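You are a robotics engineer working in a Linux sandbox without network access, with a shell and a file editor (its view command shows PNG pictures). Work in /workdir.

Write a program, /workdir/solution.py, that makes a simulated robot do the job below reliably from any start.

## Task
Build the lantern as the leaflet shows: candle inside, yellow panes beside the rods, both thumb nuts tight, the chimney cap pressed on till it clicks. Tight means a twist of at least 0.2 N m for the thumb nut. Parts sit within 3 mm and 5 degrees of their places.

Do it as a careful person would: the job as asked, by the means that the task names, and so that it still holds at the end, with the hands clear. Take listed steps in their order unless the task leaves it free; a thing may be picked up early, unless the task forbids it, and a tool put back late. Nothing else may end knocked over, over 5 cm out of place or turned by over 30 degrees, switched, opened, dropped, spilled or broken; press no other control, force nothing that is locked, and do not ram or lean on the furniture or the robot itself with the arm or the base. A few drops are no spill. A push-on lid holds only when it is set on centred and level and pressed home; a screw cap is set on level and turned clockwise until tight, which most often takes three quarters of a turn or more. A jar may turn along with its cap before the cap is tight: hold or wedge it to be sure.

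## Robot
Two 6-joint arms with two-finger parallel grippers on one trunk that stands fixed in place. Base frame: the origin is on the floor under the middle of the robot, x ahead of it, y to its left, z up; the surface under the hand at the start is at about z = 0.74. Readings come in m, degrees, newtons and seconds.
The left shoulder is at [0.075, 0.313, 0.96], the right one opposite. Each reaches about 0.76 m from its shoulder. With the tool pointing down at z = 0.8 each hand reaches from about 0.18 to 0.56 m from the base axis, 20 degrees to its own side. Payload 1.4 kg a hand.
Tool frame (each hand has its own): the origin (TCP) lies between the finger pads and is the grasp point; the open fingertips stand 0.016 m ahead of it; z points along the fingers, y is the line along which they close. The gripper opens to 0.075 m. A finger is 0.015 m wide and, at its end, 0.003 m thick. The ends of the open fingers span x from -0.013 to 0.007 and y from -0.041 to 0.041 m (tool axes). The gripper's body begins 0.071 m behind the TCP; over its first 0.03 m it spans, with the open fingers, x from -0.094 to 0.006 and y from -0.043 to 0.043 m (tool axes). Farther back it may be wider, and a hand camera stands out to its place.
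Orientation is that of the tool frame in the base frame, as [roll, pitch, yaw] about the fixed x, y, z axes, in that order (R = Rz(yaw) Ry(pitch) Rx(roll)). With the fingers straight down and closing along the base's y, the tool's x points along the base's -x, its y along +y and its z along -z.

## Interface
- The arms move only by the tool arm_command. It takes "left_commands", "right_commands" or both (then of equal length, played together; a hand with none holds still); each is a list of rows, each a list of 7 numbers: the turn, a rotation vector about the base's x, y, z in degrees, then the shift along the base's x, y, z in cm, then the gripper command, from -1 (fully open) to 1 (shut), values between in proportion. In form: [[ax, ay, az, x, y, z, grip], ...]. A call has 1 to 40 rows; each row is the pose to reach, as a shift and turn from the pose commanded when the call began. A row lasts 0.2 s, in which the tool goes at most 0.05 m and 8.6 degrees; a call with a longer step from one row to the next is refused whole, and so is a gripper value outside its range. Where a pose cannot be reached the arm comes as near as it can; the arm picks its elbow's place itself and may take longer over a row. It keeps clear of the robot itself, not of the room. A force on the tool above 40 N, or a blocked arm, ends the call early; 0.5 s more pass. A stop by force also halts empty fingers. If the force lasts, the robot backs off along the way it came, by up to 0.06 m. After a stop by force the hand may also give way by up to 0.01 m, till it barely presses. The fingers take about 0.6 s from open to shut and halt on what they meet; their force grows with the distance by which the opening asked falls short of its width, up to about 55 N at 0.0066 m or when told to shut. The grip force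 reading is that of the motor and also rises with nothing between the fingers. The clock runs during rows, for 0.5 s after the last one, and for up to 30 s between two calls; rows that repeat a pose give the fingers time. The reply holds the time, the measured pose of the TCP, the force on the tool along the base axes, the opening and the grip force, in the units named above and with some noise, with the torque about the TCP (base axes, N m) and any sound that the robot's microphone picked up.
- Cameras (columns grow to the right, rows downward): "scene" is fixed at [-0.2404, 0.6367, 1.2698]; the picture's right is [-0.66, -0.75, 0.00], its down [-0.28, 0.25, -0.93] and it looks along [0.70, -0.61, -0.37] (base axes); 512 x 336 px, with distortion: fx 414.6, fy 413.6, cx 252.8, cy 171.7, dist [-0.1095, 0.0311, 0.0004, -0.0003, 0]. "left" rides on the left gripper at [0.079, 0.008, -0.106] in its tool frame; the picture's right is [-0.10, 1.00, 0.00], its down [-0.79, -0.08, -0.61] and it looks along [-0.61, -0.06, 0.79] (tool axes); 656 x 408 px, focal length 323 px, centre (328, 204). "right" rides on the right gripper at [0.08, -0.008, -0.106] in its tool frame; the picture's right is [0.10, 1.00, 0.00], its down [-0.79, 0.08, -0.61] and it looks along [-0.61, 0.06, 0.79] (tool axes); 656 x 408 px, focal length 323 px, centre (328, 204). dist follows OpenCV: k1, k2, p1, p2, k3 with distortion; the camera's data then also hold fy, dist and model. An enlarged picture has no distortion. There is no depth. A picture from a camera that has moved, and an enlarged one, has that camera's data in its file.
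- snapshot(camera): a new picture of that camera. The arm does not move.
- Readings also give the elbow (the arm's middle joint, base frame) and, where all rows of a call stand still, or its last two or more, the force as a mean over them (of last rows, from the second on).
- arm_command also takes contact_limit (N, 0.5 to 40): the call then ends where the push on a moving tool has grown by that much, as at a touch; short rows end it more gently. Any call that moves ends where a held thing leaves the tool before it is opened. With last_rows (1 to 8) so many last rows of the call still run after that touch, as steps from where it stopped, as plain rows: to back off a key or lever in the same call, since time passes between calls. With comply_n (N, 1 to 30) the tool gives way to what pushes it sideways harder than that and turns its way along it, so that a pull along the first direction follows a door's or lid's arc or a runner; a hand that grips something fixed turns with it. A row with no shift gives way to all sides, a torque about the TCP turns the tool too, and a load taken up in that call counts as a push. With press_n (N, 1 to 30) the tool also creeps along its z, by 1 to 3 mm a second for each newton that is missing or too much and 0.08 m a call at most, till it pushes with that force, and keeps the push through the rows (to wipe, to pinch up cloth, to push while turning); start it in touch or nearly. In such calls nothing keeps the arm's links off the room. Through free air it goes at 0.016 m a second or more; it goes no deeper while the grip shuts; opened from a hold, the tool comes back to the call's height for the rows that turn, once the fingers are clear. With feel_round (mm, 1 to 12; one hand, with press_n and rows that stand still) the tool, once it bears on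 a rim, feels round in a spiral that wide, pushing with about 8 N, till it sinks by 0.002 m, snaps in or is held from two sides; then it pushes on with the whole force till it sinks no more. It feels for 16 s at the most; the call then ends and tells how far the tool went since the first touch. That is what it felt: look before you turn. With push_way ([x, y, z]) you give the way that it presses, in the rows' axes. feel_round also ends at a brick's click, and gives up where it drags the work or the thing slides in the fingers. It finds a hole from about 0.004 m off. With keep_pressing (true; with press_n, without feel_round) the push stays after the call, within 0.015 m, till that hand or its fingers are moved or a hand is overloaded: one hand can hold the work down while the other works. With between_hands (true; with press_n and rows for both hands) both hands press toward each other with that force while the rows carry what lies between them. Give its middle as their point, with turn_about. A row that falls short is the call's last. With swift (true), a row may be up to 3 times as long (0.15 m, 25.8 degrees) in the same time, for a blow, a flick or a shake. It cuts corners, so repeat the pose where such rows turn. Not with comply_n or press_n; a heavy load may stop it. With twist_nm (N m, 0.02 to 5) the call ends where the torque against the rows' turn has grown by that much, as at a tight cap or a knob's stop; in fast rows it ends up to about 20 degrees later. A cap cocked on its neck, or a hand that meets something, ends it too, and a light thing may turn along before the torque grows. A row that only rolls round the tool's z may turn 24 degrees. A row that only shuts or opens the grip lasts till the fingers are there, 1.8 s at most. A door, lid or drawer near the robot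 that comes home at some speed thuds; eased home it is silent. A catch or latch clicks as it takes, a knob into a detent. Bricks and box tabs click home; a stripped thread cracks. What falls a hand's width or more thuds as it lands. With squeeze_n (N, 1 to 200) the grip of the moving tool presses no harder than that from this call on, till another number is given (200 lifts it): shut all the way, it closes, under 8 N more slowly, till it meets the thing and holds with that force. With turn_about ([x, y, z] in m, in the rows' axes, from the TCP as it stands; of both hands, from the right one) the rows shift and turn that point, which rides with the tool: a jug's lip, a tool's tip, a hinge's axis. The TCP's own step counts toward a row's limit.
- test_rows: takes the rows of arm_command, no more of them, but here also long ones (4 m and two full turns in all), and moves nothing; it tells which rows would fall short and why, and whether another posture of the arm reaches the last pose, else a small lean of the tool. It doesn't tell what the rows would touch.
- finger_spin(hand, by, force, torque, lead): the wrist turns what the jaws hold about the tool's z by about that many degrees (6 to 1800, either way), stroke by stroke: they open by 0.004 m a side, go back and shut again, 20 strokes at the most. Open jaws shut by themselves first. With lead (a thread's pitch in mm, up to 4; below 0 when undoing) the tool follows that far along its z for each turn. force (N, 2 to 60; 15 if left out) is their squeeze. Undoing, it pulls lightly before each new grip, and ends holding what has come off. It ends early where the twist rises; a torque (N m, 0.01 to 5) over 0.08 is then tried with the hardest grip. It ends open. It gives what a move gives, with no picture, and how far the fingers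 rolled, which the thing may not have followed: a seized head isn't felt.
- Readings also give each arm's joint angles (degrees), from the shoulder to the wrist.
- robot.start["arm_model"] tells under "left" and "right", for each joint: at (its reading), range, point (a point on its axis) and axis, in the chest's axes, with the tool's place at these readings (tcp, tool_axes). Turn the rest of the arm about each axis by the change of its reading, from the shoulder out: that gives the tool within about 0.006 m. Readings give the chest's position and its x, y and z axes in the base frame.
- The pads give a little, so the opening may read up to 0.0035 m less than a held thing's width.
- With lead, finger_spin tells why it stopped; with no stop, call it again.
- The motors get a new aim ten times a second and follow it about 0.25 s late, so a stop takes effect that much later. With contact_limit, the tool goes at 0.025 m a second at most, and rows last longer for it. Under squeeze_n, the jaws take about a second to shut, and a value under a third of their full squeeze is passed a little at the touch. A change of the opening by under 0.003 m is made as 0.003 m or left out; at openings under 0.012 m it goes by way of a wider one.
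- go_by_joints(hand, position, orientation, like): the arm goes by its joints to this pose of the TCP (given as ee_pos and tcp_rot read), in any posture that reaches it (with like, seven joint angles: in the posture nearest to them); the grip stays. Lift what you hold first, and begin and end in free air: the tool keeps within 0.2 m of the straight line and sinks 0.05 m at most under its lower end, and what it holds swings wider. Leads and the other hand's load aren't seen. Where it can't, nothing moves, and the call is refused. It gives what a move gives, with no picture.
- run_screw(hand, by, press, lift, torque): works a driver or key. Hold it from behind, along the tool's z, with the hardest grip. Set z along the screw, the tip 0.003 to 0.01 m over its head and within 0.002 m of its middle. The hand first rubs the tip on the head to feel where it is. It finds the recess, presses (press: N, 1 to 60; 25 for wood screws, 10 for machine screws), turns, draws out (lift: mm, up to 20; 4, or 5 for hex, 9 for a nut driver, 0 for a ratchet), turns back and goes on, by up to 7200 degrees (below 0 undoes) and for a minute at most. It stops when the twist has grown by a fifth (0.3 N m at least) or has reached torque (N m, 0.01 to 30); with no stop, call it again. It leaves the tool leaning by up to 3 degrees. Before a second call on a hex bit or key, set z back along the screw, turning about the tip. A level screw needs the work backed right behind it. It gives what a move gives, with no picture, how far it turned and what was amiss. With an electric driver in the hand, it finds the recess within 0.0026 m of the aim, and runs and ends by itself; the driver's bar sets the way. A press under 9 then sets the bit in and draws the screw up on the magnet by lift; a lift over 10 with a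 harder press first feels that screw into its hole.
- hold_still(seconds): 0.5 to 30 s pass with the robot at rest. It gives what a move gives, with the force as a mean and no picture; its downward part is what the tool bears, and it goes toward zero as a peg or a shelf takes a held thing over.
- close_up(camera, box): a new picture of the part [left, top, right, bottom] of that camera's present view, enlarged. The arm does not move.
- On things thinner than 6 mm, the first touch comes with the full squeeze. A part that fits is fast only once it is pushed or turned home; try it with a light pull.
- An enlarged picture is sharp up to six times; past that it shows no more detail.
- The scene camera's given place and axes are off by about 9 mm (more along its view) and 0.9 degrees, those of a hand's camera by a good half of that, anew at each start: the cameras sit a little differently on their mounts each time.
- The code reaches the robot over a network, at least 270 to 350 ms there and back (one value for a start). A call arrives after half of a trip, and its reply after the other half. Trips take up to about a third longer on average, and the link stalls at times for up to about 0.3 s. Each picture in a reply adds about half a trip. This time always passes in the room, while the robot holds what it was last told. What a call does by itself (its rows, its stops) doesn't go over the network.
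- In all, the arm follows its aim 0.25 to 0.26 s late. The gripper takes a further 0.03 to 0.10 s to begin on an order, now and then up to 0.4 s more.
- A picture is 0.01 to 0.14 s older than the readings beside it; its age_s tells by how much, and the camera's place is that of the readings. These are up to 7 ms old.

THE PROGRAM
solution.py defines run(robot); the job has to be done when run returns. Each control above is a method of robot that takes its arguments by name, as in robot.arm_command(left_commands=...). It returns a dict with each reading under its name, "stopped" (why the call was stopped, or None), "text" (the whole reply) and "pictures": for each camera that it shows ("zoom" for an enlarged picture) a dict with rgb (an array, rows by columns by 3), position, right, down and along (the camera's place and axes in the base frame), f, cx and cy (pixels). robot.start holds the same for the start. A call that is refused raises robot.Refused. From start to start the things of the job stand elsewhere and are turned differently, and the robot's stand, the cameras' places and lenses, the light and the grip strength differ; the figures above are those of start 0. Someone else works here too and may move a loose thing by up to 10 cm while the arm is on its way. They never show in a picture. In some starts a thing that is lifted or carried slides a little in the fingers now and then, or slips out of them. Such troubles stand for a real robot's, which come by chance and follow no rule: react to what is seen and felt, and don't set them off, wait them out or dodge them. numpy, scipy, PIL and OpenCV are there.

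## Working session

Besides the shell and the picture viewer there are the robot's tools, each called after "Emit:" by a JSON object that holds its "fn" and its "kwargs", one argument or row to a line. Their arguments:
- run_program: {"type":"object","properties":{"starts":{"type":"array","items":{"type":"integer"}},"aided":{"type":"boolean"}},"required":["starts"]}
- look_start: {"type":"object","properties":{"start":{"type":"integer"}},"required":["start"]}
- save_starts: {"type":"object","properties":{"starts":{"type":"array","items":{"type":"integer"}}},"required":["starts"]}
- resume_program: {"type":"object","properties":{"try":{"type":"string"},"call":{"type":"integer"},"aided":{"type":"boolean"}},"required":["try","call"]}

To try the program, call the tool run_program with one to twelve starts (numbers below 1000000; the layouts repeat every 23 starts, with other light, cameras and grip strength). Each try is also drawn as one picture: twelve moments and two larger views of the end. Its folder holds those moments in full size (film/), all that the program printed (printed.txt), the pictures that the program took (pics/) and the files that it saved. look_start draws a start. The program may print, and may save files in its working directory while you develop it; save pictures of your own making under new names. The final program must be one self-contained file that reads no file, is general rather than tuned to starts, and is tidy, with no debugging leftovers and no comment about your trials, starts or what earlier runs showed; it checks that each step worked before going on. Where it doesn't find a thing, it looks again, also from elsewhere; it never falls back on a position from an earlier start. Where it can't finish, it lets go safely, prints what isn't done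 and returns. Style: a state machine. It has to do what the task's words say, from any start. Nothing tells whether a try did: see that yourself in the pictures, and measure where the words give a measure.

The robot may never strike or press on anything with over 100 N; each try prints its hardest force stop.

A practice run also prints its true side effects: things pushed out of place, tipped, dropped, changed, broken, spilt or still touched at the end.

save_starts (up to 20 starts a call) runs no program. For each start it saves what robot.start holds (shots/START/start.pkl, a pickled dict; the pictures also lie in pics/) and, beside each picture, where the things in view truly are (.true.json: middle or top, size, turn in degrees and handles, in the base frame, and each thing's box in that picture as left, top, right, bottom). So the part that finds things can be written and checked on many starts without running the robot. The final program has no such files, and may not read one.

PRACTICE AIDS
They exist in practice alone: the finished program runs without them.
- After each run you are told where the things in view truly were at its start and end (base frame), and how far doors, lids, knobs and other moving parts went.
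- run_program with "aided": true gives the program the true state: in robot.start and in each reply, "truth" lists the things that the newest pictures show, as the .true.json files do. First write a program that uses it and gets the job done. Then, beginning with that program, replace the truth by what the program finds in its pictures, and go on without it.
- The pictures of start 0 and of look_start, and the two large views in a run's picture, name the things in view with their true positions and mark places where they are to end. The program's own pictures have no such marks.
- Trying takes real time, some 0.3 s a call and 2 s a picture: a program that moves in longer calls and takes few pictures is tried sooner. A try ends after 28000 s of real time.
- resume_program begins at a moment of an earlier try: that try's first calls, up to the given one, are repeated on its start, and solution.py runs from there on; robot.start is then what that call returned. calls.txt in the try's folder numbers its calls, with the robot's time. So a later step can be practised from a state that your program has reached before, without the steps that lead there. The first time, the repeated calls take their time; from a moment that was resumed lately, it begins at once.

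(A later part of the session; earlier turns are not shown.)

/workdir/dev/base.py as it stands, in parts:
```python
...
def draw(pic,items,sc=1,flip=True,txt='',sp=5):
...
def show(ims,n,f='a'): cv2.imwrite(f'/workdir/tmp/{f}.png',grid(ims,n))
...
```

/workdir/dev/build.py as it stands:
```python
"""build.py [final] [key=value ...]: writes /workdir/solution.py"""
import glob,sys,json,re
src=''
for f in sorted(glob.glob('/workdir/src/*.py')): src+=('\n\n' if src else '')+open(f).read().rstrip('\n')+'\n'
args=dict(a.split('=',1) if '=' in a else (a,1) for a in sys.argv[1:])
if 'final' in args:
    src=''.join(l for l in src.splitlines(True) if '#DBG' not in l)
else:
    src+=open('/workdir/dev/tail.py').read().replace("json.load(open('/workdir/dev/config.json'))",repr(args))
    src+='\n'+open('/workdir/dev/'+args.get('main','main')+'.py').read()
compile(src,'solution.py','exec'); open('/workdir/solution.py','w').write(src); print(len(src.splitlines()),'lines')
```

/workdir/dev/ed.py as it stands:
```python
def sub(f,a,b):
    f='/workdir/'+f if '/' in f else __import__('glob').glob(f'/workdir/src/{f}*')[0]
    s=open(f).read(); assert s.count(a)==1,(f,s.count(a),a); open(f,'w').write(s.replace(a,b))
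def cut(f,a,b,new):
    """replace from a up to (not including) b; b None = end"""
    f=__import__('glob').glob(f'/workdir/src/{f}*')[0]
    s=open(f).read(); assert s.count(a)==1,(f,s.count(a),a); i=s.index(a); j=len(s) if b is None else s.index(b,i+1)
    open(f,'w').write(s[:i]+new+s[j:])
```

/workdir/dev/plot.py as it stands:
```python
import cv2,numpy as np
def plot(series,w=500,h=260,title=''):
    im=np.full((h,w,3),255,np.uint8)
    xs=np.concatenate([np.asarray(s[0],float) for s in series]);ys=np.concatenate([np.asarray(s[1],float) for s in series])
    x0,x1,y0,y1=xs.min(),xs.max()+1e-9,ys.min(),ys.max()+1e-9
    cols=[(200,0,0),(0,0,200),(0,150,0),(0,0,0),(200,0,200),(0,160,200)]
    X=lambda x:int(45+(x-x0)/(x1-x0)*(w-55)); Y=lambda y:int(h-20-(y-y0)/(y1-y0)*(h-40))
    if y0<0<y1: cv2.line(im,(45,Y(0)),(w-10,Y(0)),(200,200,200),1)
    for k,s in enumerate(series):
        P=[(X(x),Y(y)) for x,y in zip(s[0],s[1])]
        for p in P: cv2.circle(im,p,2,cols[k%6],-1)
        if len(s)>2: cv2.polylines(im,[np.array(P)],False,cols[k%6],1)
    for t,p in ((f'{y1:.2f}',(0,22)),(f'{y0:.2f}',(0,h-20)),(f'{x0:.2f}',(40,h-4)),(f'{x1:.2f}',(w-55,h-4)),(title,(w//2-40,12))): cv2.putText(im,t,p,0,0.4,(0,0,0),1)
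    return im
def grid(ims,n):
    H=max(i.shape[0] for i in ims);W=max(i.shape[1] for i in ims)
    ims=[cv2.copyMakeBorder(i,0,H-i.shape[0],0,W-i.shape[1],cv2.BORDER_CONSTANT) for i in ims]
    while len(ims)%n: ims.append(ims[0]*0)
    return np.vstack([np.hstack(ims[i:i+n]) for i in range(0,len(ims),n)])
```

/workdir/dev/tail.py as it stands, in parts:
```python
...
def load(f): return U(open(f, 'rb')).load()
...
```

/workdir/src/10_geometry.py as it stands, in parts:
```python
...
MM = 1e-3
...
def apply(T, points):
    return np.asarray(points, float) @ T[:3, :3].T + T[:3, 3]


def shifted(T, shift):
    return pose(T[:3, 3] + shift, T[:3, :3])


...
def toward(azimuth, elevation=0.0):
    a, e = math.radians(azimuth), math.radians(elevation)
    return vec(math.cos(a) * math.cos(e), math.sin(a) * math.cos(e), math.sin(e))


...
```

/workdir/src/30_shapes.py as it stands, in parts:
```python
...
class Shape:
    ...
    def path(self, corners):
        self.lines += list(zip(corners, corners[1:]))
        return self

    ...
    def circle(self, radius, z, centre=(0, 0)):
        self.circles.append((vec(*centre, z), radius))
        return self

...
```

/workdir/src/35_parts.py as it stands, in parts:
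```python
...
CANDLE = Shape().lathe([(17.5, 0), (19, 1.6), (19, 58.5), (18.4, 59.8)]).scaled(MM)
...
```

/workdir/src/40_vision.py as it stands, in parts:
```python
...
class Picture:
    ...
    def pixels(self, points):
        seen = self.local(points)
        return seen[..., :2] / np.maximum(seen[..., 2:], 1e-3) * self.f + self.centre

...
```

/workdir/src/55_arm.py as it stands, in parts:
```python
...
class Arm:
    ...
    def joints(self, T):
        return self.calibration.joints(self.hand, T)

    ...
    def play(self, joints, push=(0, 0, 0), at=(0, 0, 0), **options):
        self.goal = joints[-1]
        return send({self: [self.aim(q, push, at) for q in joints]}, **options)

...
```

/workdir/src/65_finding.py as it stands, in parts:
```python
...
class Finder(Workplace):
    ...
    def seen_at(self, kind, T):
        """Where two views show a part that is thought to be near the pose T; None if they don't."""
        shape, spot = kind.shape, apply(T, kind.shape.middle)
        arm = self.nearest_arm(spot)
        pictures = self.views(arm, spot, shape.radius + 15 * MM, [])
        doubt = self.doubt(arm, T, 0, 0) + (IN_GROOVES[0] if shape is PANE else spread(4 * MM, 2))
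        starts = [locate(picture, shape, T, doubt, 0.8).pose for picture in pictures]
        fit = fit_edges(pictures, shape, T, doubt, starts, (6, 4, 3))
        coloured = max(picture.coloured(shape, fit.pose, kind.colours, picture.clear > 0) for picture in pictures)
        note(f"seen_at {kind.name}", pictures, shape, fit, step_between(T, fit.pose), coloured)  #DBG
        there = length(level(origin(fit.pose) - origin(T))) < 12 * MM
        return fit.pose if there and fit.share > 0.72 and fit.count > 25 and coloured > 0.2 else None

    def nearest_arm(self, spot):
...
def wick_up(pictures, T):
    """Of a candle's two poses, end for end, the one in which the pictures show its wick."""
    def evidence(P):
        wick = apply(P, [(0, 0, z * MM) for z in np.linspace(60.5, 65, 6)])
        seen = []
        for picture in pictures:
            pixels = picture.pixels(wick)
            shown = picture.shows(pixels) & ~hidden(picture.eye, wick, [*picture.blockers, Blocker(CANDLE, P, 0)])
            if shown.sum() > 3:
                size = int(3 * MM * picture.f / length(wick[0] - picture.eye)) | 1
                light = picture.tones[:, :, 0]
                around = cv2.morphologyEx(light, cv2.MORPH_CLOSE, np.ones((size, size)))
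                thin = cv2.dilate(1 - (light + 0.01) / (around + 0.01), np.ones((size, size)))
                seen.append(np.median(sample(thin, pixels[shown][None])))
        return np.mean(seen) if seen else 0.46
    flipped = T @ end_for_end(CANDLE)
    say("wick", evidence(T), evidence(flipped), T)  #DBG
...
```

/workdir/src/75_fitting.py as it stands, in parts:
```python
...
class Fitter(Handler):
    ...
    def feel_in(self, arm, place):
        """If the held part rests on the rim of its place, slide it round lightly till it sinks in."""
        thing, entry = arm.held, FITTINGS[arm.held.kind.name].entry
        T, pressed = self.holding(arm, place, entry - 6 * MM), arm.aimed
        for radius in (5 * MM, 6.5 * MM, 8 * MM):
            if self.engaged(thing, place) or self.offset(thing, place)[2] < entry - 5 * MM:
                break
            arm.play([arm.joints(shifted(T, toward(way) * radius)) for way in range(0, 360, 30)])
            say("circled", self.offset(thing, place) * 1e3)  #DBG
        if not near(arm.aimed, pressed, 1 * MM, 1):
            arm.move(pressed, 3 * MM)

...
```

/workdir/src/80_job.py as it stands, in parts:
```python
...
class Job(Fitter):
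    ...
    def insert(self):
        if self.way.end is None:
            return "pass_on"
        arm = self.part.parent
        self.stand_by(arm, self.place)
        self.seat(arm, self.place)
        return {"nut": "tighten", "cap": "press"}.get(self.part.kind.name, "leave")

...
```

```bash
cd /workdir; cat > /tmp/e.py <<'E'
import sys; sys.path.insert(0,'/workdir/dev')
from ed import *
sub('75', '''slide it round lightly till it sinks in."""''', '''slide it round in a spiral till it sinks in."""''')
sub('75', '''        for radius in (5 * MM, 6.5 * MM, 8 * MM):
''', '''        for turns in np.arange(0, 6, 0.1).reshape(3, -1):
''')
sub('75', '''            arm.play([arm.joints(shifted(T, toward(way) * radius)) for way in range(0, 360, 30)])
''', '''            arm.play([arm.joints(shifted(T, toward(360 * k) * (1.5 + 0.85 * k) * MM)) for k in turns])
''')
E
python3 /tmp/e.py; grep -n "def toward" -A5 src/10_geometry.py; python3 dev/build.py;  awk '/===== draw_base/{f=1} f' runs/054_start304/trace.txt | cut -c1-200 | awk '$1>=68 && $1<=100' | head -40;  awk '$1>=140 && $1<=185' runs/054_start304/trace.txt | grep -a -v anchor | cut -c1-200
```

```text
104:def toward(azimuth, elevation=0.0):
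105-    a, e = math.radians(azimuth), math.radians(elevation)
106-    return vec(math.cos(a) * math.cos(e), math.sin(a) * math.cos(e), math.sin(e))
107-
108-
109-def angle_between(a, b):
2795 lines
69 t161/188/18 ===== find 
69 t161/188/18 ===== choose 
69 t161/188/18 ===== draw_base 
71 t172 anchor share 0.98 n 513 [[501.8 177.3 740.3] yaw -75.9 lean 0.1] [ 1.24 -0.2   0.29 -0.04  0.08 -0.02] 
73 t180 anchor share 0.92 n 554 [[502.9 179.8 742.1] yaw -76.0 lean 0.3] [-1.31  1.31  2.09  0.26  0.16 -0.05] 
74 t185 at grasp [-0.32  0.53 -1.24 -0.2  -0.12  0.11]
76 t188 shut 0.0125 [-0.23 -0.22 -1.17 -0.04 -0.03  0.02]
77 t193 at grasp [ 4.96  2.6   3.98 -0.45  0.42  0.59]
77 t193 TROUBLE draw_base the fingers met something on their way to the base
77 t193/222/21 ===== recover 
83 t205/235/21 ===== find 
83 t205/235/21 ===== review 
85 t209 anchor share 0.97 n 607 [[502.1 178.4 740.8] yaw -76.0 lean 0.2] [-0.03 -0.22  0.79 -0.08  0.22  0.05] 
88 t215 anchor share 0.98 n 580 [[500.8 180.3 740.8] yaw -75.8 lean 0.0] [-2.36 -0.78  0.76 -0.   -0.01  0.13] 
88 t215/244/21 ===== find 
88 t215/244/21 ===== choose 
88 t215/244/21 ===== draw_base 
91 t229 anchor share 0.95 n 494 [[502.7 180.  740.6] yaw -75.7 lean 0.1] [-1.16  0.95  0.58 -0.01  0.1   0.11] 
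93 t236 anchor share 0.97 n 665 [[502.4 177.7 739.5] yaw -75.8 lean 0.1] [ 1.27  0.07 -0.5  -0.02 -0.08 -0.01] 
94 t241 at grasp [ 0.09  0.07  0.01 -0.26  0.09  0.2 ]
96 t244 shut 0.0125 [-0.17 -0.06 -0.17 -0.11  0.08  0.11]
97 t249 at grasp [ 0.07 -0.65 -0.57  0.05  0.15  0.06]
99 t252 shut 0.0125 [-0.26 -0.73 -0.37  0.21  0.04  0.14]
100 t254 slide [[469.9 177.5 740. ] yaw -75.9 lean 0.0] 7.198 [-3.87 -5.89  3.76  1.16 -1.35  0.34] [-6.33 -1.53  6.37 -0.17 -2.15  1.12] [0.0128, 0.0128]
141 t352 shut 0.0368 [-1.06  0.41 -0.61 -0.09 -0.11 -0.14]
142 t354/415/32 ===== insert 
146 t362 observe candle share 0.94 n 92 [[290.5 -10.4 789.9] yaw -66.7 lean 1.3] [ 0.99  0.36 -1.48  0.64 -1.12  0.  ]  
147 t367 poised [ 1.1545  0.4079 -1.1655]
148 t370 poised [ 0.8505 -0.0364  0.1839]
149 t373 poised [0.105  0.0082 0.5712]
150 t375 lowered [-1.2384  0.3103  8.8026] [-0.03, -1.04, -0.28, 1.41, 0.32, -0.16]
152 t375 observe candle share 0.94 n 75 [[283.  -12.4 773.5] yaw -67.0 lean 0.8] [-0.45 -0.66  0.45 -0.41 -0.03  0.  ]  
154 t381 poised [ 0.0993 -0.1268  0.475 ]
155 t383 lowered [-0.488  -0.5022  1.0138] [-0.06, -0.0, -0.15, 0.41, 0.09, 0.07]
157 t383 observe candle share 0.95 n 71 [[284.6 -12.6 764. ] yaw -66.7 lean 0.4] [-0.39  0.   -0.6  -0.18 -0.08  0.  ]  
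157 t383/456/33 ===== leave 
162 t389 observe candle share 0.97 n 110 [[284.5 -13.  763.7] yaw -66.6 lean 1.0] [ 0.08 -0.81 -0.27 -0.56 -0.81 -0.  ]  
162 t389 wick 0.441485 0.46 [[284.5 -13.  763.7] yaw -66.6 lean 1.0]
162 t389 TROUBLE leave the candle did not stay in its place
162 t389/463/33 ===== recover 
162 t389/463/33 ===== find 
162 t389/463/33 ===== choose 
162 t389/463/34 ===== regrip candle
164 t397 refresh candle share 0.60 n 196 [[284.4 -12.3 824.2] yaw 113.3 lean 179.8] [-0.23 -0.39 -0.72 -0.5   0.66  0.03]
164 t397 TROUBLE regrip the candle is not where it was
164 t397/472/35 ===== recover 
164 t397/472/35 ===== find 
168 t408 seen_at candle share 0.81 n 281 [[286.  -11.3 764.8] yaw -81.7 lean 0.2] [-1.32  1.06  0.84  0.22  0.11 -0.  ] 0.7576
168 t408/481/36 ===== choose 
168 t408/481/36 ===== fetch post
170 t416 refresh rack share 0.92 n 969 [[509.4 429.4 740.3] yaw -17.9 lean 0.1] [ 0.42 -1.14  0.3   0.1   0.02 -0.12]
171 t421 at grasp [-0.08 -0.29 -0.42  0.23 -0.01 -0.08]
173 t424 shut 0.0133 [-0.11 -0.07 -0.41  0.13 -0.11 -0.08]
174 t426/498/36 ===== insert 
178 t434 observe post share 0.97 n 505 [[340.6 -59.4 783. ] yaw -81.5 lean 1.2] [-0.12  0.3   0.77  0.35  0.17  0.18]  
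179 t439 poised [ 1.8306 -2.9294  3.8834]
180 t442 poised [-1.4335  0.8667 -0.3139]
181 t445 poised [ 0.4062 -0.2226 -1.7052]
182 t447 lowered [0.7399 0.6876 6.9103] [0.13, 0.25, -0.18, 0.06, -0.0, 0.04]
184 t447 observe post share 0.98 n 419 [[342.3 -54.4 751.9] yaw -81.1 lean 0.3] [-0.48  0.24  0.31 -0.15 -0.15  0.39]  
185 t450 pushed [-0.1849  0.4164  0.2418] [0.02, -0.2, -0.85, 1.13, 0.04, 0.15]
185 t450/534/39 ===== leave 
```

```bash
cd /workdir; grep -a -H " wick " runs/04[67]*/trace.txt runs/05[0-4]*/trace.txt | sed 's/runs.//; s/.trace.txt//' | awk '{printf "%s %.2f %.2f %s | ", $1,$4,$5,$NF} END{print ""}' | sed 's/_start/ /g; s/\]//g' | fold -w 200; cd dev; cat > t1.py <<'E'
from base import *
ims=[]
for a in sys.argv[1:]:
    r,n=a.split('/')
    d=load(glob.glob(f'/workdir/runs/{r}/dbg/{n}_[oi]*.pkl')[0])
    ps,shape,T=d[1],d[2],d[3].pose
    for p in ps:
        sc=3
        im=draw(p,[(shape,T)],sc,flip=False)
        for u in p.pixels(apply(T,[(0,0,z*MM) for z in (60.5,65)])): cv2.circle(im,tuple(((u+.5)*sc).astype(int)+(8,0)),1,(255,0,255),-1)
        c=(p.pixels(apply(T,Z*0.055)[None])[0]*sc).astype(int)
        im=cv2.copyMakeBorder(im,400,400,400,400,0)[c[1]+400-220:c[1]+400+220,c[0]+400-220:c[0]+400+220]
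        ims.append(im[::-1,::-1].copy())
show(ims,2)
E
python3 t1.py 054_start304/162
```

```text
046 214:46 0.46 0.15 90.2 | 046 214:148 0.55 0.09 90.6 | 046 214:190 0.10 0.49 90.1 | 046 214:232 0.05 0.44 90.6 | 046 214:274 0.46 0.08 90.3 | 046 214:305 0.74 0.46 0.8 | 046 221:42 0.83 0.46 0.6 | 0
46 221:96 0.82 0.46 1.2 | 046 221:116 0.79 0.46 0.4 | 046 225:42 0.76 0.46 0.7 | 046 225:93 0.78 0.46 0.4 | 046 226:46 0.80 0.46 0.3 | 046 226:95 0.79 0.46 0.3 | 046 227:58 0.77 0.46 0.6 | 046 227:105
 0.65 0.46 0.2 | 046 229:46 0.80 0.46 0.2 | 046 229:95 0.76 0.46 0.7 | 047 237:46 0.09 0.46 91.1 | 047 237:117 0.70 0.46 0.9 | 047 242:46 0.21 0.46 90.3 | 047 242:120 0.78 0.46 0.2 | 047 243:46 0.78 0
.46 0.4 | 047 243:92 0.73 0.46 0.5 | 047 251:54 0.69 0.46 63.6 | 047 251:108 0.76 0.46 0.5 | 050 254:46 0.83 0.46 0.3 | 050 254:94 0.63 0.46 0.8 | 050 260:46 0.46 0.06 90.2 | 050 260:116 0.70 0.46 0.7
 | 050 265:46 0.46 0.15 90.1 | 050 265:120 0.78 0.46 0.2 | 050 266:46 0.81 0.46 0.9 | 050 266:88 0.67 0.46 0.5 | 050 272:46 0.82 0.46 0.3 | 050 272:95 0.73 0.46 0.1 | 050 274:50 0.58 0.46 62.8 | 050 2
74:104 0.73 0.46 0.2 | 051 277:46 0.81 0.46 0.2 | 051 277:91 0.66 0.46 0.4 | 051 280:46 0.79 0.46 0.3 | 051 280:93 0.66 0.46 1.0 | 051 283:46 0.46 0.07 90.1 | 051 283:121 0.71 0.46 0.7 | 051 287:46 0.
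81 0.46 0.7 | 051 287:98 0.76 0.46 0.2 | 052 280:46 0.80 0.46 0.3 | 052 280:94 0.65 0.46 0.8 | 052 283:46 0.46 0.07 90.0 | 052 283:60 0.46 0.08 90.3 | 052 283:130 0.71 0.46 0.7 | 052 289:50 0.78 0.46 
0.6 | 052 289:93 0.75 0.46 0.5 | 053 291:38 0.76 0.46 0.2 | 053 291:94 0.73 0.46 0.5 | 053 294:42 0.80 0.46 1.0 | 053 294:95 0.74 0.46 1.1 | 053 297:50 0.64 0.46 62.8 | 053 297:106 0.79 0.46 0.4 | 053
 300:46 0.80 0.46 0.2 | 053 300:92 0.65 0.46 0.6 | 054 301:48 0.78 0.46 0.8 | 054 301:93 0.72 0.46 0.5 | 054 302:46 0.79 0.46 0.8 | 054 302:93 0.63 0.46 0.8 | 054 303:54 0.81 0.46 0.3 | 054 303:102 0.
69 0.46 0.9 | 054 304:46 0.70 0.46 0.7 | 054 304:162 0.44 0.46 1.0 | 054 305:46 0.77 0.46 0.2 | 054 305:89 0.46 0.05 90.2 | 054 305:132 0.71 0.46 0.3 | 054 306:50 0.46 0.08 90.2 | 054 306:127 0.67 0.4
6 0.6 | 054 307:46 0.70 0.46 0.2 | 054 307:94 0.76 0.46 1.1 | 054 308:46 0.80 0.46 0.6 | 054 308:92 0.82 0.46 0.8 | 
```

View /workdir/tmp/a.png

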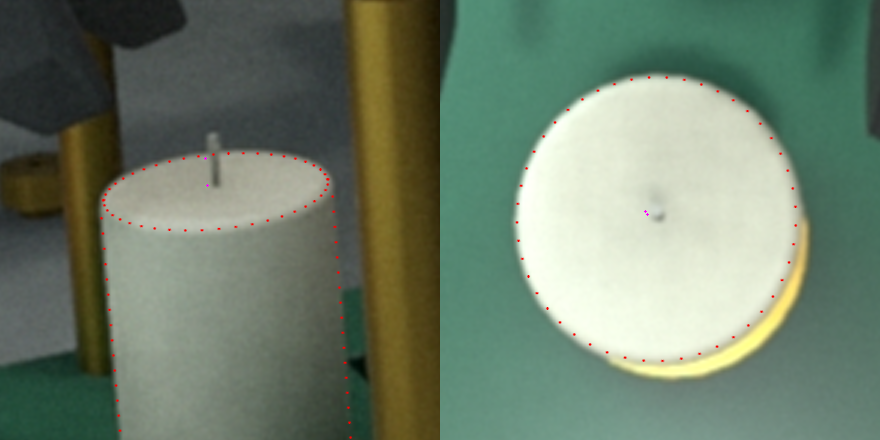

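```bash
cd /workdir; grep -a -H " wick " runs/*/trace.txt | sed 's/runs.//; s/.trace.txt//' | awk '{for(i=4;i<=5;i++) if($i>0.17 && $i<0.6 && $i!=0.46) print $1,$4,$5,$NF}' | cut -c1-80
```

```text
015_start0:45 0.7846354 0.3 0.4]
015_start12:45 0.3 0.174745 90.0]
015_start12:45 0.3 0.174745 90.0]
015_start21:55 0.43854678 0.050107166 63.0]
015_start7:45 0.21835192 0.3 90.5]
015_start7:45 0.21835192 0.3 90.5]
016_start0:45 0.81884956 0.3 0.3]
023_start0:51 0.8126174 0.3 0.4]
023_start2:47 0.77594566 0.3 1.0]
024_start0:46 0.80538815 0.3 0.3]
024_start2:48 0.77422595 0.3 1.0]
029_start24:38 0.8164066 0.3 0.5]
029_start7:38 0.20944713 0.3 90.8]
029_start7:38 0.20944713 0.3 90.8]
029_start7:108 0.3 0.1534464 89.9]
030_start12:46 0.192074 0.46 90.4]
032_start127:46 0.2496365 0.46 90.2]
033_start120:119 0.5618696 0.46 0.4]
033_start122:46 0.46 0.17057233 90.0]
033_start136:56 0.5851654 0.1626502 62.8]
037_start164:94 0.5897883 0.46 0.5]
037_start182:50 0.5723797 0.1050133 62.8]
039_start194:91 0.5403366 0.46 0.4]
046_start214:148 0.5533843 0.09262836 90.6]
046_start214:190 0.09547426 0.4883476 90.1]
046_start214:232 0.045977175 0.43739167 90.6]
047_start242:46 0.21182877 0.46 90.3]
050_start274:50 0.583915 0.46 62.8]
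054_start304:162 0.441485 0.46 1.0]
```

```bash
cd /workdir; cat > /tmp/e.py <<'E'
import sys; sys.path.insert(0,'/workdir/dev')
from ed import *
sub('65', '''        return np.mean(seen) if seen else 0.46
''', '''        return np.mean(seen) if seen else 0.38
''')
sub('65', '''        return fit.pose if there and fit.share > 0.72 and fit.count > 25 and coloured > 0.2 else None
''', '''        if there and fit.share > 0.72 and fit.count > 25 and coloured > 0.2:
            return wick_up(pictures, fit.pose) if shape is CANDLE else fit.pose
        return None
''')
E
python3 /tmp/e.py; python3 dev/build.py
```

```text
2797 lines
```

Emit:
{"fn": "run_program", "kwargs": {
  "starts": [309,310,311,312,313,314,315,316,317,318]
}}

```text
start 309: the program ran to its end; ended at 2675 s after 1170 calls; force stops 0; side effects: none; picture: runs/058_start309/film.png
truly, at the start (base frame, m): lantern base middle [0.487, 0.007, 0.813], turned -124.0 degrees; grooved post middle [0.599, 0.184, 0.812], turned -95.0 degrees; grooved post middle [0.554, 0.188, 0.812], turned -95.0 degrees; grooved post middle [0.508, 0.192, 0.812], turned -95.0 degrees; grooved post middle [0.462, 0.196, 0.812], turned -95.0 degrees; red glass pane middle [0.607, 0.29, 0.802], turned -95.0 degrees; red glass pane middle [0.561, 0.294, 0.802], turned -95.0 degrees; yellow glass pane middle [0.519, 0.298, 0.802], turned -95.0 degrees; yellow glass pane middle [0.473, 0.302, 0.802], turned -95.0 degrees; pillar candle middle [0.483, -0.23, 0.78], turned 42.0 degrees; lantern roof middle [0.595, -0.26, 0.781], turned -90.0 degrees; thumb nut middle [0.39, -0.253, 0.747], turned -32.0 degrees; chimney cap middle [0.518, -0.417, 0.752], turned -177.0 degrees; striped cloth middle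 [0.477, -0.565, 0.761], its own corners [[0.583, -0.551, 0.753], [0.55, -0.643, 0.741], [0.472, -0.616, 0.788], [0.414, -0.469, 0.741]], 25% lying open; teal t-shirt middle [0.503, 0.539, 0.772], its own corners (two of the hem, then the upper outer ends) [[0.424, 0.535, 0.741], [0.496, 0.543, 0.741], [0.552, 0.441, 0.741], [0.448, 0.616, 0.741]], the middle of its top edge [0.587, 0.517, 0.745], 20% lying open; pane stand middle [0.536, 0.256, 0.757], turned -95.0 degrees
truly, at the end (base frame, m): lantern base middle [0.286, -0.014, 0.813], turned -104.0 degrees; grooved post middle [0.251, 0.046, 0.808], turned -104.0 degrees; grooved post middle [0.225, -0.05, 0.808], turned 166.0 degrees; grooved post middle [0.346, 0.022, 0.808], turned -104.0 degrees; grooved post middle [0.321, -0.076, 0.808], turned -104.0 degrees; red glass pane middle [0.241, 0.037, 0.816], turned 85.0 degrees; red glass pane middle [0.334, -0.027, 0.816], turned 76.0 degrees; yellow glass pane middle [0.422, 0.291, 0.802], turned -102.0 degrees; yellow glass pane middle [0.377, 0.3, 0.802], turned -102.0 degrees; pillar candle middle [0.285, -0.014, 0.794], turned 58.0 degrees; lantern roof middle [0.595, -0.26, 0.781], turned -90.0 degrees; thumb nut middle [0.39, -0.253, 0.747], turned -32.0 degrees; thumb nut middle [0.485, -0.287, 0.757], turned 90.0 degrees; chimney cap middle [0.518, -0.417, 0.752], turned -177.0 degrees; pane stand middle [0.436, 0.247, 0.757], turned -102.0 degrees; square parts board middle [0.56, -0.26, 0.745], turned -90.0 degrees

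start 310: the program ran to its end; ended at 4206 s after 1450 calls; force stops 0; side effects: lamp nut is still touched; picture: runs/058_start310/film.png
truly, at the start (base frame, m): lantern base middle [0.498, -0.049, 0.813], turned -79.0 degrees; grooved post middle [0.595, 0.124, 0.812], turned -101.0 degrees; grooved post middle [0.549, 0.132, 0.812], turned -101.0 degrees; grooved post middle [0.504, 0.141, 0.812], turned -101.0 degrees; grooved post middle [0.459, 0.149, 0.812], turned -101.0 degrees; red glass pane middle [0.613, 0.228, 0.802], turned -101.0 degrees; red glass pane middle [0.568, 0.237, 0.802], turned -101.0 degrees; yellow glass pane middle [0.526, 0.245, 0.802], turned -101.0 degrees; yellow glass pane middle [0.48, 0.253, 0.802], turned -101.0 degrees; pillar candle middle [0.429, -0.198, 0.77], turned -148.0 degrees; lantern roof middle [0.614, -0.35, 0.781], turned -101.0 degrees; thumb nut middle [0.39, -0.312, 0.747], turned 171.0 degrees; thumb nut middle [0.485, -0.337, 0.757], turned 90.0 degrees; chimney cap middle [0.478, -0.418, 0.762], turned -95.0 degrees; teal t-shirt middle [0.503, 0.489, 0.772], its own corners (two of the hem, then the upper outer ends) [[0.424, 0.485, 0.741], [0.496, 0.493, 0.741], [0.552, 0.391, 0.741], [0.448, 0.566, 0.741]], the middle of its top edge [0.587, 0.466, 0.745], 20% lying open; square parts board middle [0.56, -0.31, 0.745], turned -90.0 degrees
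truly, at the end (base frame, m): lantern base middle [0.278, -0.029, 0.813], turned -89.0 degrees; grooved post middle [0.228, 0.02, 0.808], turned -179.0 degrees; grooved post middle [0.328, 0.022, 0.808], turned -180.0 degrees; grooved post middle [0.229, -0.08, 0.808], turned -179.0 degrees; grooved post middle [0.329, -0.079, 0.808], turned -179.0 degrees; red glass pane middle [0.228, -0.03, 0.816], turned 91.0 degrees; red glass pane middle [0.328, -0.028, 0.816], turned 91.0 degrees; yellow glass pane middle [0.277, 0.021, 0.816], turned -179.0 degrees; yellow glass pane middle [0.279, -0.08, 0.816], turned -179.0 degrees; pillar candle middle [0.277, -0.029, 0.794], turned -131.0 degrees; lantern roof middle [0.278, -0.03, 0.901], turned -89.0 degrees; thumb nut middle [0.272, -0.32, 1.025], turned 152.0 degrees; thumb nut middle [0.485, -0.337, 0.757], turned 90.0 degrees; chimney cap middle [0.478, -0.418, 0.762], turned -95.0 degrees; pane stand middle [0.539, 0.201, 0.757], turned -100.0 degrees; teal t-shirt middle [0.503, 0.489, 0.772], its own corners (two of the hem, then the upper outer ends) [[0.424, 0.485, 0.741], [0.496, 0.493, 0.741], [0.552, 0.391, 0.741], [0.448, 0.566, 0.741]], the middle of its top edge [0.587, 0.466, 0.745], 20% lying open

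start 311: the program ran to its end; ended at 1522 s after 669 calls; force stops 0; side effects: none; picture: runs/058_start311/film.png
truly, at the start (base frame, m): lantern base middle [0.491, 0.025, 0.813], turned -77.0 degrees; grooved post middle [0.582, 0.187, 0.812], turned -93.0 degrees; grooved post middle [0.536, 0.189, 0.812], turned -93.0 degrees; grooved post middle [0.49, 0.191, 0.812], turned -93.0 degrees; grooved post middle [0.444, 0.193, 0.812], turned -93.0 degrees; red glass pane middle [0.585, 0.292, 0.802], turned -93.0 degrees; red glass pane middle [0.539, 0.295, 0.802], turned -93.0 degrees; yellow glass pane middle [0.497, 0.297, 0.802], turned -93.0 degrees; yellow glass pane middle [0.451, 0.299, 0.802], turned -93.0 degrees; pillar candle middle [0.478, -0.107, 0.759], turned 180.0 degrees; lantern roof middle [0.607, -0.308, 0.781], turned 80.0 degrees; thumb nut middle [0.437, -0.242, 0.752], turned -88.0 degrees; thumb nut middle [0.485, -0.287, 0.757], turned 90.0 degrees; chimney cap middle [0.45, -0.394, 0.752], turned 44.0 degrees; striped cloth middle [0.477, -0.565, 0.761], its own corners [[0.583, -0.551, 0.753], [0.55, -0.643, 0.741], [0.472, -0.616, 0.788], [0.414, -0.469, 0.741]], 25% lying open; teal t-shirt middle [0.503, 0.539, 0.772], its own corners (two of the hem, then the upper outer ends) [[0.424, 0.535, 0.741], [0.496, 0.543, 0.741], [0.552, 0.441, 0.741], [0.448, 0.616, 0.741]], the middle of its top edge [0.587, 0.516, 0.745], 20% lying open
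truly, at the end (base frame, m): lantern base middle [0.293, -0.012, 0.813], turned -82.0 degrees; grooved post middle [0.236, 0.03, 0.808], turned -172.0 degrees; grooved post middle [0.335, 0.045, 0.808], turned -172.0 degrees; grooved post middle [0.25, -0.069, 0.808], turned -172.0 degrees; grooved post middle [0.349, -0.054, 0.808], turned -172.0 degrees; red glass pane middle [0.243, -0.02, 0.816], turned 98.0 degrees; red glass pane middle [0.342, -0.005, 0.816], turned 98.0 degrees; yellow glass pane middle [0.285, 0.037, 0.816], turned -172.0 degrees; yellow glass pane middle [0.299, -0.062, 0.816], turned -172.0 degrees; pillar candle middle [0.292, -0.012, 0.794], turned -110.0 degrees; lantern roof middle [0.293, -0.011, 0.901], turned 99.0 degrees; thumb nut middle [0.304, -0.091, 0.882], turned 48.0 degrees; thumb nut middle [0.281, 0.067, 0.882], turned 13.0 degrees; chimney cap middle [0.293, -0.011, 0.936], turned 52.0 degrees; pane stand middle [0.519, 0.255, 0.757], turned -93.0 degrees; square parts board middle [0.56, -0.26, 0.745], turned -90.0 degrees

start 312: the program ran to its end; ended at 1406 s after 628 calls; force stops 0; side effects: none; picture: runs/058_start312/film.png
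truly, at the start (base frame, m): lantern base middle [0.468, -0.032, 0.813], turned -92.0 degrees; grooved post middle [0.607, 0.132, 0.812], turned -98.0 degrees; grooved post middle [0.561, 0.138, 0.812], turned -98.0 degrees; grooved post middle [0.516, 0.145, 0.812], turned -98.0 degrees; grooved post middle [0.47, 0.151, 0.812], turned -98.0 degrees; red glass pane middle [0.62, 0.237, 0.802], turned -98.0 degrees; red glass pane middle [0.574, 0.244, 0.802], turned -98.0 degrees; yellow glass pane middle [0.532, 0.249, 0.802], turned -98.0 degrees; yellow glass pane middle [0.486, 0.256, 0.802], turned -98.0 degrees; pillar candle middle [0.504, -0.177, 0.77], turned 95.0 degrees; lantern roof middle [0.628, -0.333, 0.781], turned -73.0 degrees; thumb nut middle [0.441, -0.283, 0.749], turned -89.0 degrees; thumb nut middle [0.485, -0.337, 0.757], turned 90.0 degrees; chimney cap middle [0.467, -0.403, 0.762], turned 92.0 degrees; teal t-shirt middle [0.503, 0.489, 0.772], its own corners (two of the hem, then the upper outer ends) [[0.424, 0.485, 0.741], [0.496, 0.493, 0.741], [0.552, 0.391, 0.741], [0.448, 0.566, 0.741]], the middle of its top edge [0.587, 0.467, 0.745], 20% lying open; square parts board middle [0.56, -0.31, 0.745], turned -90.0 degrees
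truly, at the end (base frame, m): lantern base middle [0.279, -0.018, 0.813], turned -91.0 degrees; grooved post middle [0.23, 0.033, 0.808], turned 179.0 degrees; grooved post middle [0.33, 0.031, 0.808], turned 180.0 degrees; grooved post middle [0.229, -0.067, 0.808], turned 179.0 degrees; grooved post middle [0.328, -0.069, 0.808], turned 179.0 degrees; red glass pane middle [0.229, -0.018, 0.816], turned 90.0 degrees; red glass pane middle [0.329, -0.019, 0.816], turned 89.0 degrees; yellow glass pane middle [0.28, 0.032, 0.816], turned 179.0 degrees; yellow glass pane middle [0.279, -0.069, 0.816], turned 179.0 degrees; pillar candle middle [0.279, -0.018, 0.794], turned 125.0 degrees; lantern roof middle [0.28, -0.018, 0.901], turned -91.0 degrees; thumb nut middle [0.278, -0.098, 0.882], turned -69.0 degrees; thumb nut middle [0.281, 0.062, 0.882], turned 86.0 degrees; chimney cap middle [0.28, -0.018, 0.936], turned 105.0 degrees; teal t-shirt middle [0.503, 0.489, 0.772], its own corners (two of the hem, then the upper outer ends) [[0.424, 0.485, 0.741], [0.496, 0.493, 0.741], [0.552, 0.391, 0.741], [0.448, 0.566, 0.741]], the middle of its top edge [0.587, 0.467, 0.745], 20% lying open; square parts board middle [0.56, -0.31, 0.745], turned -90.0 degrees

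start 313: the program ran to its end; ended at 1421 s after 630 calls; force stops 0; side effects: none; picture: runs/058_start313/film.png
truly, at the start (base frame, m): lantern base middle [0.499, -0.075, 0.813], turned -100.0 degrees; grooved post middle [0.601, 0.148, 0.812], turned -83.0 degrees; grooved post middle [0.555, 0.143, 0.812], turned -83.0 degrees; grooved post middle [0.51, 0.137, 0.812], turned -83.0 degrees; grooved post middle [0.464, 0.132, 0.812], turned -83.0 degrees; red glass pane middle [0.587, 0.253, 0.802], turned -83.0 degrees; red glass pane middle [0.541, 0.248, 0.802], turned -83.0 degrees; yellow glass pane middle [0.499, 0.242, 0.802], turned -83.0 degrees; yellow glass pane middle [0.453, 0.237, 0.802], turned -83.0 degrees; pillar candle middle [0.38, -0.184, 0.77], turned 10.0 degrees; lantern roof middle [0.595, -0.31, 0.781], turned -90.0 degrees; thumb nut middle [0.432, -0.276, 0.747], turned -155.0 degrees; thumb nut middle [0.485, -0.337, 0.757], turned 90.0 degrees; chimney cap middle [0.392, -0.426, 0.752], turned -77.0 degrees; teal t-shirt middle [0.503, 0.489, 0.772], its own corners (two of the hem, then the upper outer ends) [[0.424, 0.485, 0.741], [0.496, 0.493, 0.741], [0.552, 0.391, 0.741], [0.448, 0.566, 0.741]], the middle of its top edge [0.587, 0.466, 0.745], 20% lying open; square parts board middle [0.56, -0.31, 0.745], turned -90.0 degrees
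truly, at the end (base frame, m): lantern base middle [0.275, -0.023, 0.813], turned -104.0 degrees; grooved post middle [0.239, 0.038, 0.808], turned -104.0 degrees; grooved post middle [0.214, -0.059, 0.808], turned 166.0 degrees; grooved post middle [0.336, 0.013, 0.808], turned -105.0 degrees; grooved post middle [0.311, -0.084, 0.808], turned -105.0 degrees; red glass pane middle [0.226, -0.01, 0.816], turned -104.0 degrees; red glass pane middle [0.323, -0.035, 0.816], turned -104.0 degrees; yellow glass pane middle [0.287, 0.026, 0.816], turned -15.0 degrees; yellow glass pane middle [0.262, -0.071, 0.816], turned -14.0 degrees; pillar candle middle [0.274, -0.023, 0.794], turned -34.0 degrees; lantern roof middle [0.275, -0.023, 0.901], turned -104.0 degrees; thumb nut middle [0.295, 0.055, 0.882], turned 137.0 degrees; thumb nut middle [0.255, -0.1, 0.882], turned 110.0 degrees; chimney cap middle [0.275, -0.023, 0.936], turned 14.0 degrees; pane stand middle [0.526, 0.203, 0.757], turned -82.0 degrees; teal t-shirt middle [0.503, 0.489, 0.772], its own corners (two of the hem, then the upper outer ends) [[0.424, 0.485, 0.741], [0.496, 0.493, 0.741], [0.552, 0.391, 0.741], [0.448, 0.566, 0.741]], the middle of its top edge [0.587, 0.466, 0.745], 20% lying open

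start 314: the program ran to its end; ended at 1413 s after 624 calls; force stops 0; side effects: none; picture: runs/058_start314/film.png
truly, at the start (base frame, m): lantern base middle [0.464, -0.023, 0.813], turned -105.0 degrees; grooved post middle [0.611, 0.168, 0.812], turned -90.0 degrees; grooved post middle [0.565, 0.168, 0.812], turned -90.0 degrees; grooved post middle [0.519, 0.167, 0.812], turned -90.0 degrees; grooved post middle [0.473, 0.167, 0.812], turned -90.0 degrees; red glass pane middle [0.608, 0.274, 0.802], turned -90.0 degrees; red glass pane middle [0.562, 0.274, 0.802], turned -90.0 degrees; yellow glass pane middle [0.519, 0.273, 0.802], turned -90.0 degrees; yellow glass pane middle [0.473, 0.273, 0.802], turned -90.0 degrees; pillar candle middle [0.511, -0.202, 0.78], turned 81.0 degrees; lantern roof middle [0.681, -0.366, 0.78], turned 81.0 degrees; thumb nut middle [0.388, -0.315, 0.747], turned -56.0 degrees; thumb nut middle [0.485, -0.337, 0.757], turned 90.0 degrees; chimney cap middle [0.397, -0.438, 0.752], turned -64.0 degrees; teal t-shirt middle [0.503, 0.489, 0.772], its own corners (two of the hem, then the upper outer ends) [[0.424, 0.485, 0.741], [0.496, 0.493, 0.741], [0.552, 0.391, 0.741], [0.448, 0.566, 0.741]], the middle of its top edge [0.587, 0.466, 0.745], 20% lying open; square parts board middle [0.56, -0.31, 0.745], turned -90.0 degrees
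truly, at the end (base frame, m): lantern base middle [0.295, -0.015, 0.813], turned -105.0 degrees; grooved post middle [0.26, 0.046, 0.808], turned -105.0 degrees; grooved post middle [0.234, -0.05, 0.808], turned 165.0 degrees; grooved post middle [0.357, 0.02, 0.808], turned -105.0 degrees; grooved post middle [0.33, -0.076, 0.808], turned -105.0 degrees; red glass pane middle [0.247, -0.002, 0.816], turned 75.0 degrees; red glass pane middle [0.344, -0.028, 0.816], turned -105.0 degrees; yellow glass pane middle [0.308, 0.033, 0.816], turned 165.0 degrees; yellow glass pane middle [0.282, -0.063, 0.816], turned 165.0 degrees; pillar candle middle [0.295, -0.015, 0.794], turned 125.0 degrees; lantern roof middle [0.296, -0.014, 0.901], turned 75.0 degrees; thumb nut middle [0.275, -0.092, 0.882], turned 122.0 degrees; chimney cap middle [0.296, -0.014, 0.936], turned 36.0 degrees; teal t-shirt middle [0.503, 0.489, 0.772], its own corners (two of the hem, then the upper outer ends) [[0.424, 0.485, 0.741], [0.496, 0.493, 0.741], [0.552, 0.391, 0.741], [0.448, 0.566, 0.741]], the middle of its top edge [0.587, 0.466, 0.745], 20% lying open; pane stand middle [0.544, 0.233, 0.757], turned -89.0 degrees; square parts board middle [0.56, -0.31, 0.745], turned -90.0 degrees

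start 315: the program ran to its end; ended at 1325 s after 606 calls; force stops 0; side effects: none; picture: runs/058_start315/film.png
truly, at the start (base frame, m): lantern base middle [0.502, 0.045, 0.813], turned -79.0 degrees; grooved post middle [0.605, 0.256, 0.812], turned -90.0 degrees; grooved post middle [0.559, 0.255, 0.812], turned -90.0 degrees; grooved post middle [0.513, 0.255, 0.812], turned -90.0 degrees; grooved post middle [0.467, 0.255, 0.812], turned -90.0 degrees; red glass pane middle [0.603, 0.362, 0.802], turned -90.0 degrees; red glass pane middle [0.557, 0.361, 0.802], turned -90.0 degrees; yellow glass pane middle [0.514, 0.361, 0.802], turned -90.0 degrees; yellow glass pane middle [0.468, 0.361, 0.802], turned -90.0 degrees; pillar candle middle [0.419, -0.115, 0.77], turned 134.0 degrees; lantern roof middle [0.653, -0.293, 0.781], turned 165.0 degrees; thumb nut middle [0.37, -0.173, 0.747], turned 93.0 degrees; thumb nut middle [0.507, -0.259, 0.757], turned 87.0 degrees; chimney cap middle [0.473, -0.352, 0.757], turned 154.0 degrees; teal t-shirt middle [0.503, 0.589, 0.772], its own corners (two of the hem, then the upper outer ends) [[0.424, 0.585, 0.741], [0.496, 0.593, 0.741], [0.552, 0.491, 0.741], [0.448, 0.666, 0.741]], the middle of its top edge [0.587, 0.566, 0.745], 20% lying open; square parts board middle [0.583, -0.237, 0.745], turned -93.0 degrees
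truly, at the end (base frame, m): lantern base middle [0.279, -0.016, 0.813], turned -82.0 degrees; grooved post middle [0.222, 0.026, 0.808], turned -172.0 degrees; grooved post middle [0.321, 0.04, 0.808], turned -172.0 degrees; grooved post middle [0.237, -0.073, 0.808], turned -172.0 degrees; grooved post middle [0.335, -0.059, 0.808], turned -172.0 degrees; red glass pane middle [0.229, -0.024, 0.816], turned 98.0 degrees; red glass pane middle [0.328, -0.009, 0.816], turned 98.0 degrees; yellow glass pane middle [0.272, 0.033, 0.816], turned -172.0 degrees; yellow glass pane middle [0.286, -0.066, 0.816], turned -172.0 degrees; pillar candle middle [0.278, -0.016, 0.794], turned 142.0 degrees; lantern roof middle [0.279, -0.015, 0.901], turned -82.0 degrees; thumb nut middle [0.268, 0.063, 0.882], turned -177.0 degrees; thumb nut middle [0.29, -0.096, 0.882], turned 83.0 degrees; chimney cap middle [0.279, -0.015, 0.936], turned -49.0 degrees; pane stand middle [0.541, 0.318, 0.757], turned -89.0 degrees; striped cloth middle [0.477, -0.515, 0.761], its own corners [[0.583, -0.501, 0.753], [0.55, -0.593, 0.741], [0.472, -0.566, 0.788], [0.414, -0.419, 0.741]], 25% lying open

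start 316: the program ran to its end; ended at 1488 s after 665 calls; force stops 0; side effects: none; picture: runs/058_start316/film.png
truly, at the start (base frame, m): lantern base middle [0.465, 0.146, 0.813], turned -78.0 degrees; grooved post middle [0.601, 0.362, 0.812], turned -82.0 degrees; grooved post middle [0.555, 0.356, 0.812], turned -82.0 degrees; grooved post middle [0.509, 0.349, 0.812], turned -82.0 degrees; grooved post middle [0.464, 0.343, 0.812], turned -82.0 degrees; red glass pane middle [0.584, 0.467, 0.802], turned -82.0 degrees; red glass pane middle [0.539, 0.46, 0.802], turned -82.0 degrees; yellow glass pane middle [0.496, 0.454, 0.802], turned -82.0 degrees; yellow glass pane middle [0.451, 0.448, 0.802], turned -82.0 degrees; pillar candle middle [0.421, -0.011, 0.77], turned -145.0 degrees; lantern roof middle [0.655, -0.128, 0.781], turned -174.0 degrees; thumb nut middle [0.498, -0.069, 0.757], turned 115.0 degrees; thumb nut middle [0.485, -0.137, 0.757], turned 90.0 degrees; chimney cap middle [0.419, -0.204, 0.752], turned 144.0 degrees; striped cloth middle [0.477, -0.415, 0.761], its own corners [[0.583, -0.401, 0.753], [0.55, -0.493, 0.741], [0.472, -0.466, 0.788], [0.414, -0.319, 0.741]], 25% lying open; teal t-shirt middle [0.503, 0.689, 0.772], its own corners (two of the hem, then the upper outer ends) [[0.424, 0.685, 0.741], [0.496, 0.693, 0.741], [0.552, 0.591, 0.741], [0.448, 0.766, 0.741]], the middle of its top edge [0.587, 0.666, 0.745], 20% lying open
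truly, at the end (base frame, m): lantern base middle [0.289, -0.019, 0.813], turned -83.0 degrees; grooved post middle [0.233, 0.025, 0.808], turned -173.0 degrees; grooved post middle [0.333, 0.037, 0.808], turned -173.0 degrees; grooved post middle [0.245, -0.074, 0.808], turned -173.0 degrees; grooved post middle [0.344, -0.063, 0.808], turned -173.0 degrees; red glass pane middle [0.239, -0.024, 0.816], turned 97.0 degrees; red glass pane middle [0.338, -0.013, 0.816], turned 96.0 degrees; yellow glass pane middle [0.282, 0.031, 0.816], turned -173.0 degrees; yellow glass pane middle [0.294, -0.069, 0.816], turned -173.0 degrees; pillar candle middle [0.288, -0.019, 0.794], turned -169.0 degrees; lantern roof middle [0.289, -0.018, 0.901], turned -83.0 degrees; thumb nut middle [0.298, -0.098, 0.882], turned -170.0 degrees; thumb nut middle [0.28, 0.061, 0.882], turned 58.0 degrees; chimney cap middle [0.289, -0.018, 0.936], turned 153.0 degrees; striped cloth middle [0.477, -0.415, 0.761], its own corners [[0.583, -0.401, 0.753], [0.55, -0.493, 0.741], [0.472, -0.466, 0.788], [0.414, -0.319, 0.741]], 25% lying open; pane stand middle [0.524, 0.421, 0.757], turned -81.0 degrees

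start 317: the program ran to its end; ended at 1457 s after 649 calls; force stops 0; side effects: none; picture: runs/058_start317/film.png
truly, at the start (base frame, m): lantern base middle [0.481, -0.059, 0.813], turned -98.0 degrees; grooved post middle [0.628, 0.183, 0.812], turned -80.0 degrees; grooved post middle [0.582, 0.176, 0.812], turned -80.0 degrees; grooved post middle [0.537, 0.168, 0.812], turned -80.0 degrees; grooved post middle [0.492, 0.16, 0.812], turned -80.0 degrees; red glass pane middle [0.608, 0.288, 0.802], turned -80.0 degrees; red glass pane middle [0.563, 0.28, 0.802], turned -80.0 degrees; yellow glass pane middle [0.52, 0.273, 0.802], turned -80.0 degrees; yellow glass pane middle [0.475, 0.265, 0.802], turned -80.0 degrees; pillar candle middle [0.483, -0.225, 0.78], turned -160.0 degrees; lantern roof middle [0.616, -0.359, 0.781], turned 170.0 degrees; thumb nut middle [0.409, -0.28, 0.747], turned 22.0 degrees; thumb nut middle [0.479, -0.353, 0.757], turned 89.0 degrees; chimney cap middle [0.408, -0.41, 0.752], turned -93.0 degrees; teal t-shirt middle [0.503, 0.489, 0.772], its own corners (two of the hem, then the upper outer ends) [[0.424, 0.485, 0.741], [0.496, 0.493, 0.741], [0.552, 0.391, 0.741], [0.448, 0.566, 0.741]], the middle of its top edge [0.587, 0.467, 0.745], 20% lying open; square parts board middle [0.555, -0.328, 0.745], turned -91.0 degrees
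truly, at the end (base frame, m): lantern base middle [0.279, -0.022, 0.813], turned -99.0 degrees; grooved post middle [0.237, 0.036, 0.808], turned 171.0 degrees; grooved post middle [0.336, 0.019, 0.808], turned -100.0 degrees; grooved post middle [0.221, -0.063, 0.808], turned 171.0 degrees; grooved post middle [0.32, -0.079, 0.808], turned 171.0 degrees; red glass pane middle [0.23, -0.013, 0.816], turned -99.0 degrees; red glass pane middle [0.328, -0.03, 0.816], turned -99.0 degrees; yellow glass pane middle [0.287, 0.027, 0.816], turned -10.0 degrees; yellow glass pane middle [0.27, -0.071, 0.816], turned -9.0 degrees; pillar candle middle [0.278, -0.021, 0.794], turned -104.0 degrees; lantern roof middle [0.278, -0.021, 0.901], turned -99.0 degrees; thumb nut middle [0.292, 0.057, 0.882], turned -42.0 degrees; thumb nut middle [0.266, -0.101, 0.882], turned 138.0 degrees; chimney cap middle [0.278, -0.021, 0.936], turned -176.0 degrees; teal t-shirt middle [0.503, 0.489, 0.772], its own corners (two of the hem, then the upper outer ends) [[0.424, 0.485, 0.741], [0.496, 0.493, 0.741], [0.552, 0.391, 0.741], [0.448, 0.566, 0.741]], the middle of its top edge [0.587, 0.467, 0.745], 20% lying open; pane stand middle [0.55, 0.236, 0.757], turned -79.0 degrees

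start 318: the program ran to its end; ended at 1425 s after 635 calls; force stops 0; side effects: none; picture: runs/058_start318/film.png
truly, at the start (base frame, m): lantern base middle [0.486, -0.028, 0.813], turned -85.0 degrees; grooved post middle [0.626, 0.181, 0.812], turned -80.0 degrees; grooved post middle [0.581, 0.173, 0.812], turned -80.0 degrees; grooved post middle [0.536, 0.165, 0.812], turned -80.0 degrees; grooved post middle [0.49, 0.156, 0.812], turned -80.0 degrees; red glass pane middle [0.606, 0.285, 0.802], turned -80.0 degrees; red glass pane middle [0.561, 0.277, 0.802], turned -80.0 degrees; yellow glass pane middle [0.518, 0.269, 0.802], turned -80.0 degrees; yellow glass pane middle [0.473, 0.261, 0.802], turned -80.0 degrees; pillar candle middle [0.372, -0.185, 0.77], turned -25.0 degrees; lantern roof middle [0.652, -0.412, 0.781], turned -118.0 degrees; thumb nut middle [0.371, -0.264, 0.747], turned 89.0 degrees; thumb nut middle [0.482, -0.36, 0.757], turned 89.0 degrees; chimney cap middle [0.452, -0.447, 0.758], turned 55.0 degrees; teal t-shirt middle [0.503, 0.489, 0.772], its own corners (two of the hem, then the upper outer ends) [[0.424, 0.485, 0.741], [0.496, 0.493, 0.741], [0.552, 0.391, 0.741], [0.448, 0.566, 0.741]], the middle of its top edge [0.587, 0.466, 0.745], 20% lying open; square parts board middle [0.558, -0.333, 0.745], turned -91.0 degrees
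truly, at the end (base frame, m): lantern base middle [0.29, -0.014, 0.813], turned -87.0 degrees; grooved post middle [0.238, 0.034, 0.808], turned -177.0 degrees; grooved post middle [0.337, 0.038, 0.808], turned -177.0 degrees; grooved post middle [0.242, -0.067, 0.808], turned -177.0 degrees; grooved post middle [0.342, -0.061, 0.808], turned -178.0 degrees; red glass pane middle [0.24, -0.016, 0.816], turned -87.0 degrees; red glass pane middle [0.34, -0.011, 0.816], turned -87.0 degrees; yellow glass pane middle [0.288, 0.036, 0.816], turned 3.0 degrees; yellow glass pane middle [0.293, -0.064, 0.816], turned 3.0 degrees; pillar candle middle [0.289, -0.015, 0.794], turned -7.0 degrees; lantern roof middle [0.29, -0.013, 0.901], turned -87.0 degrees; thumb nut middle [0.286, 0.066, 0.882], turned -129.0 degrees; thumb nut middle [0.294, -0.094, 0.882], turned 119.0 degrees; chimney cap middle [0.29, -0.013, 0.936], turned -141.0 degrees; teal t-shirt middle [0.503, 0.489, 0.772], its own corners (two of the hem, then the upper outer ends) [[0.424, 0.485, 0.741], [0.496, 0.493, 0.741], [0.552, 0.391, 0.741], [0.448, 0.566, 0.741]], the middle of its top edge [0.587, 0.466, 0.745], 20% lying open; pane stand middle [0.549, 0.235, 0.757], turned -79.0 degrees
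```

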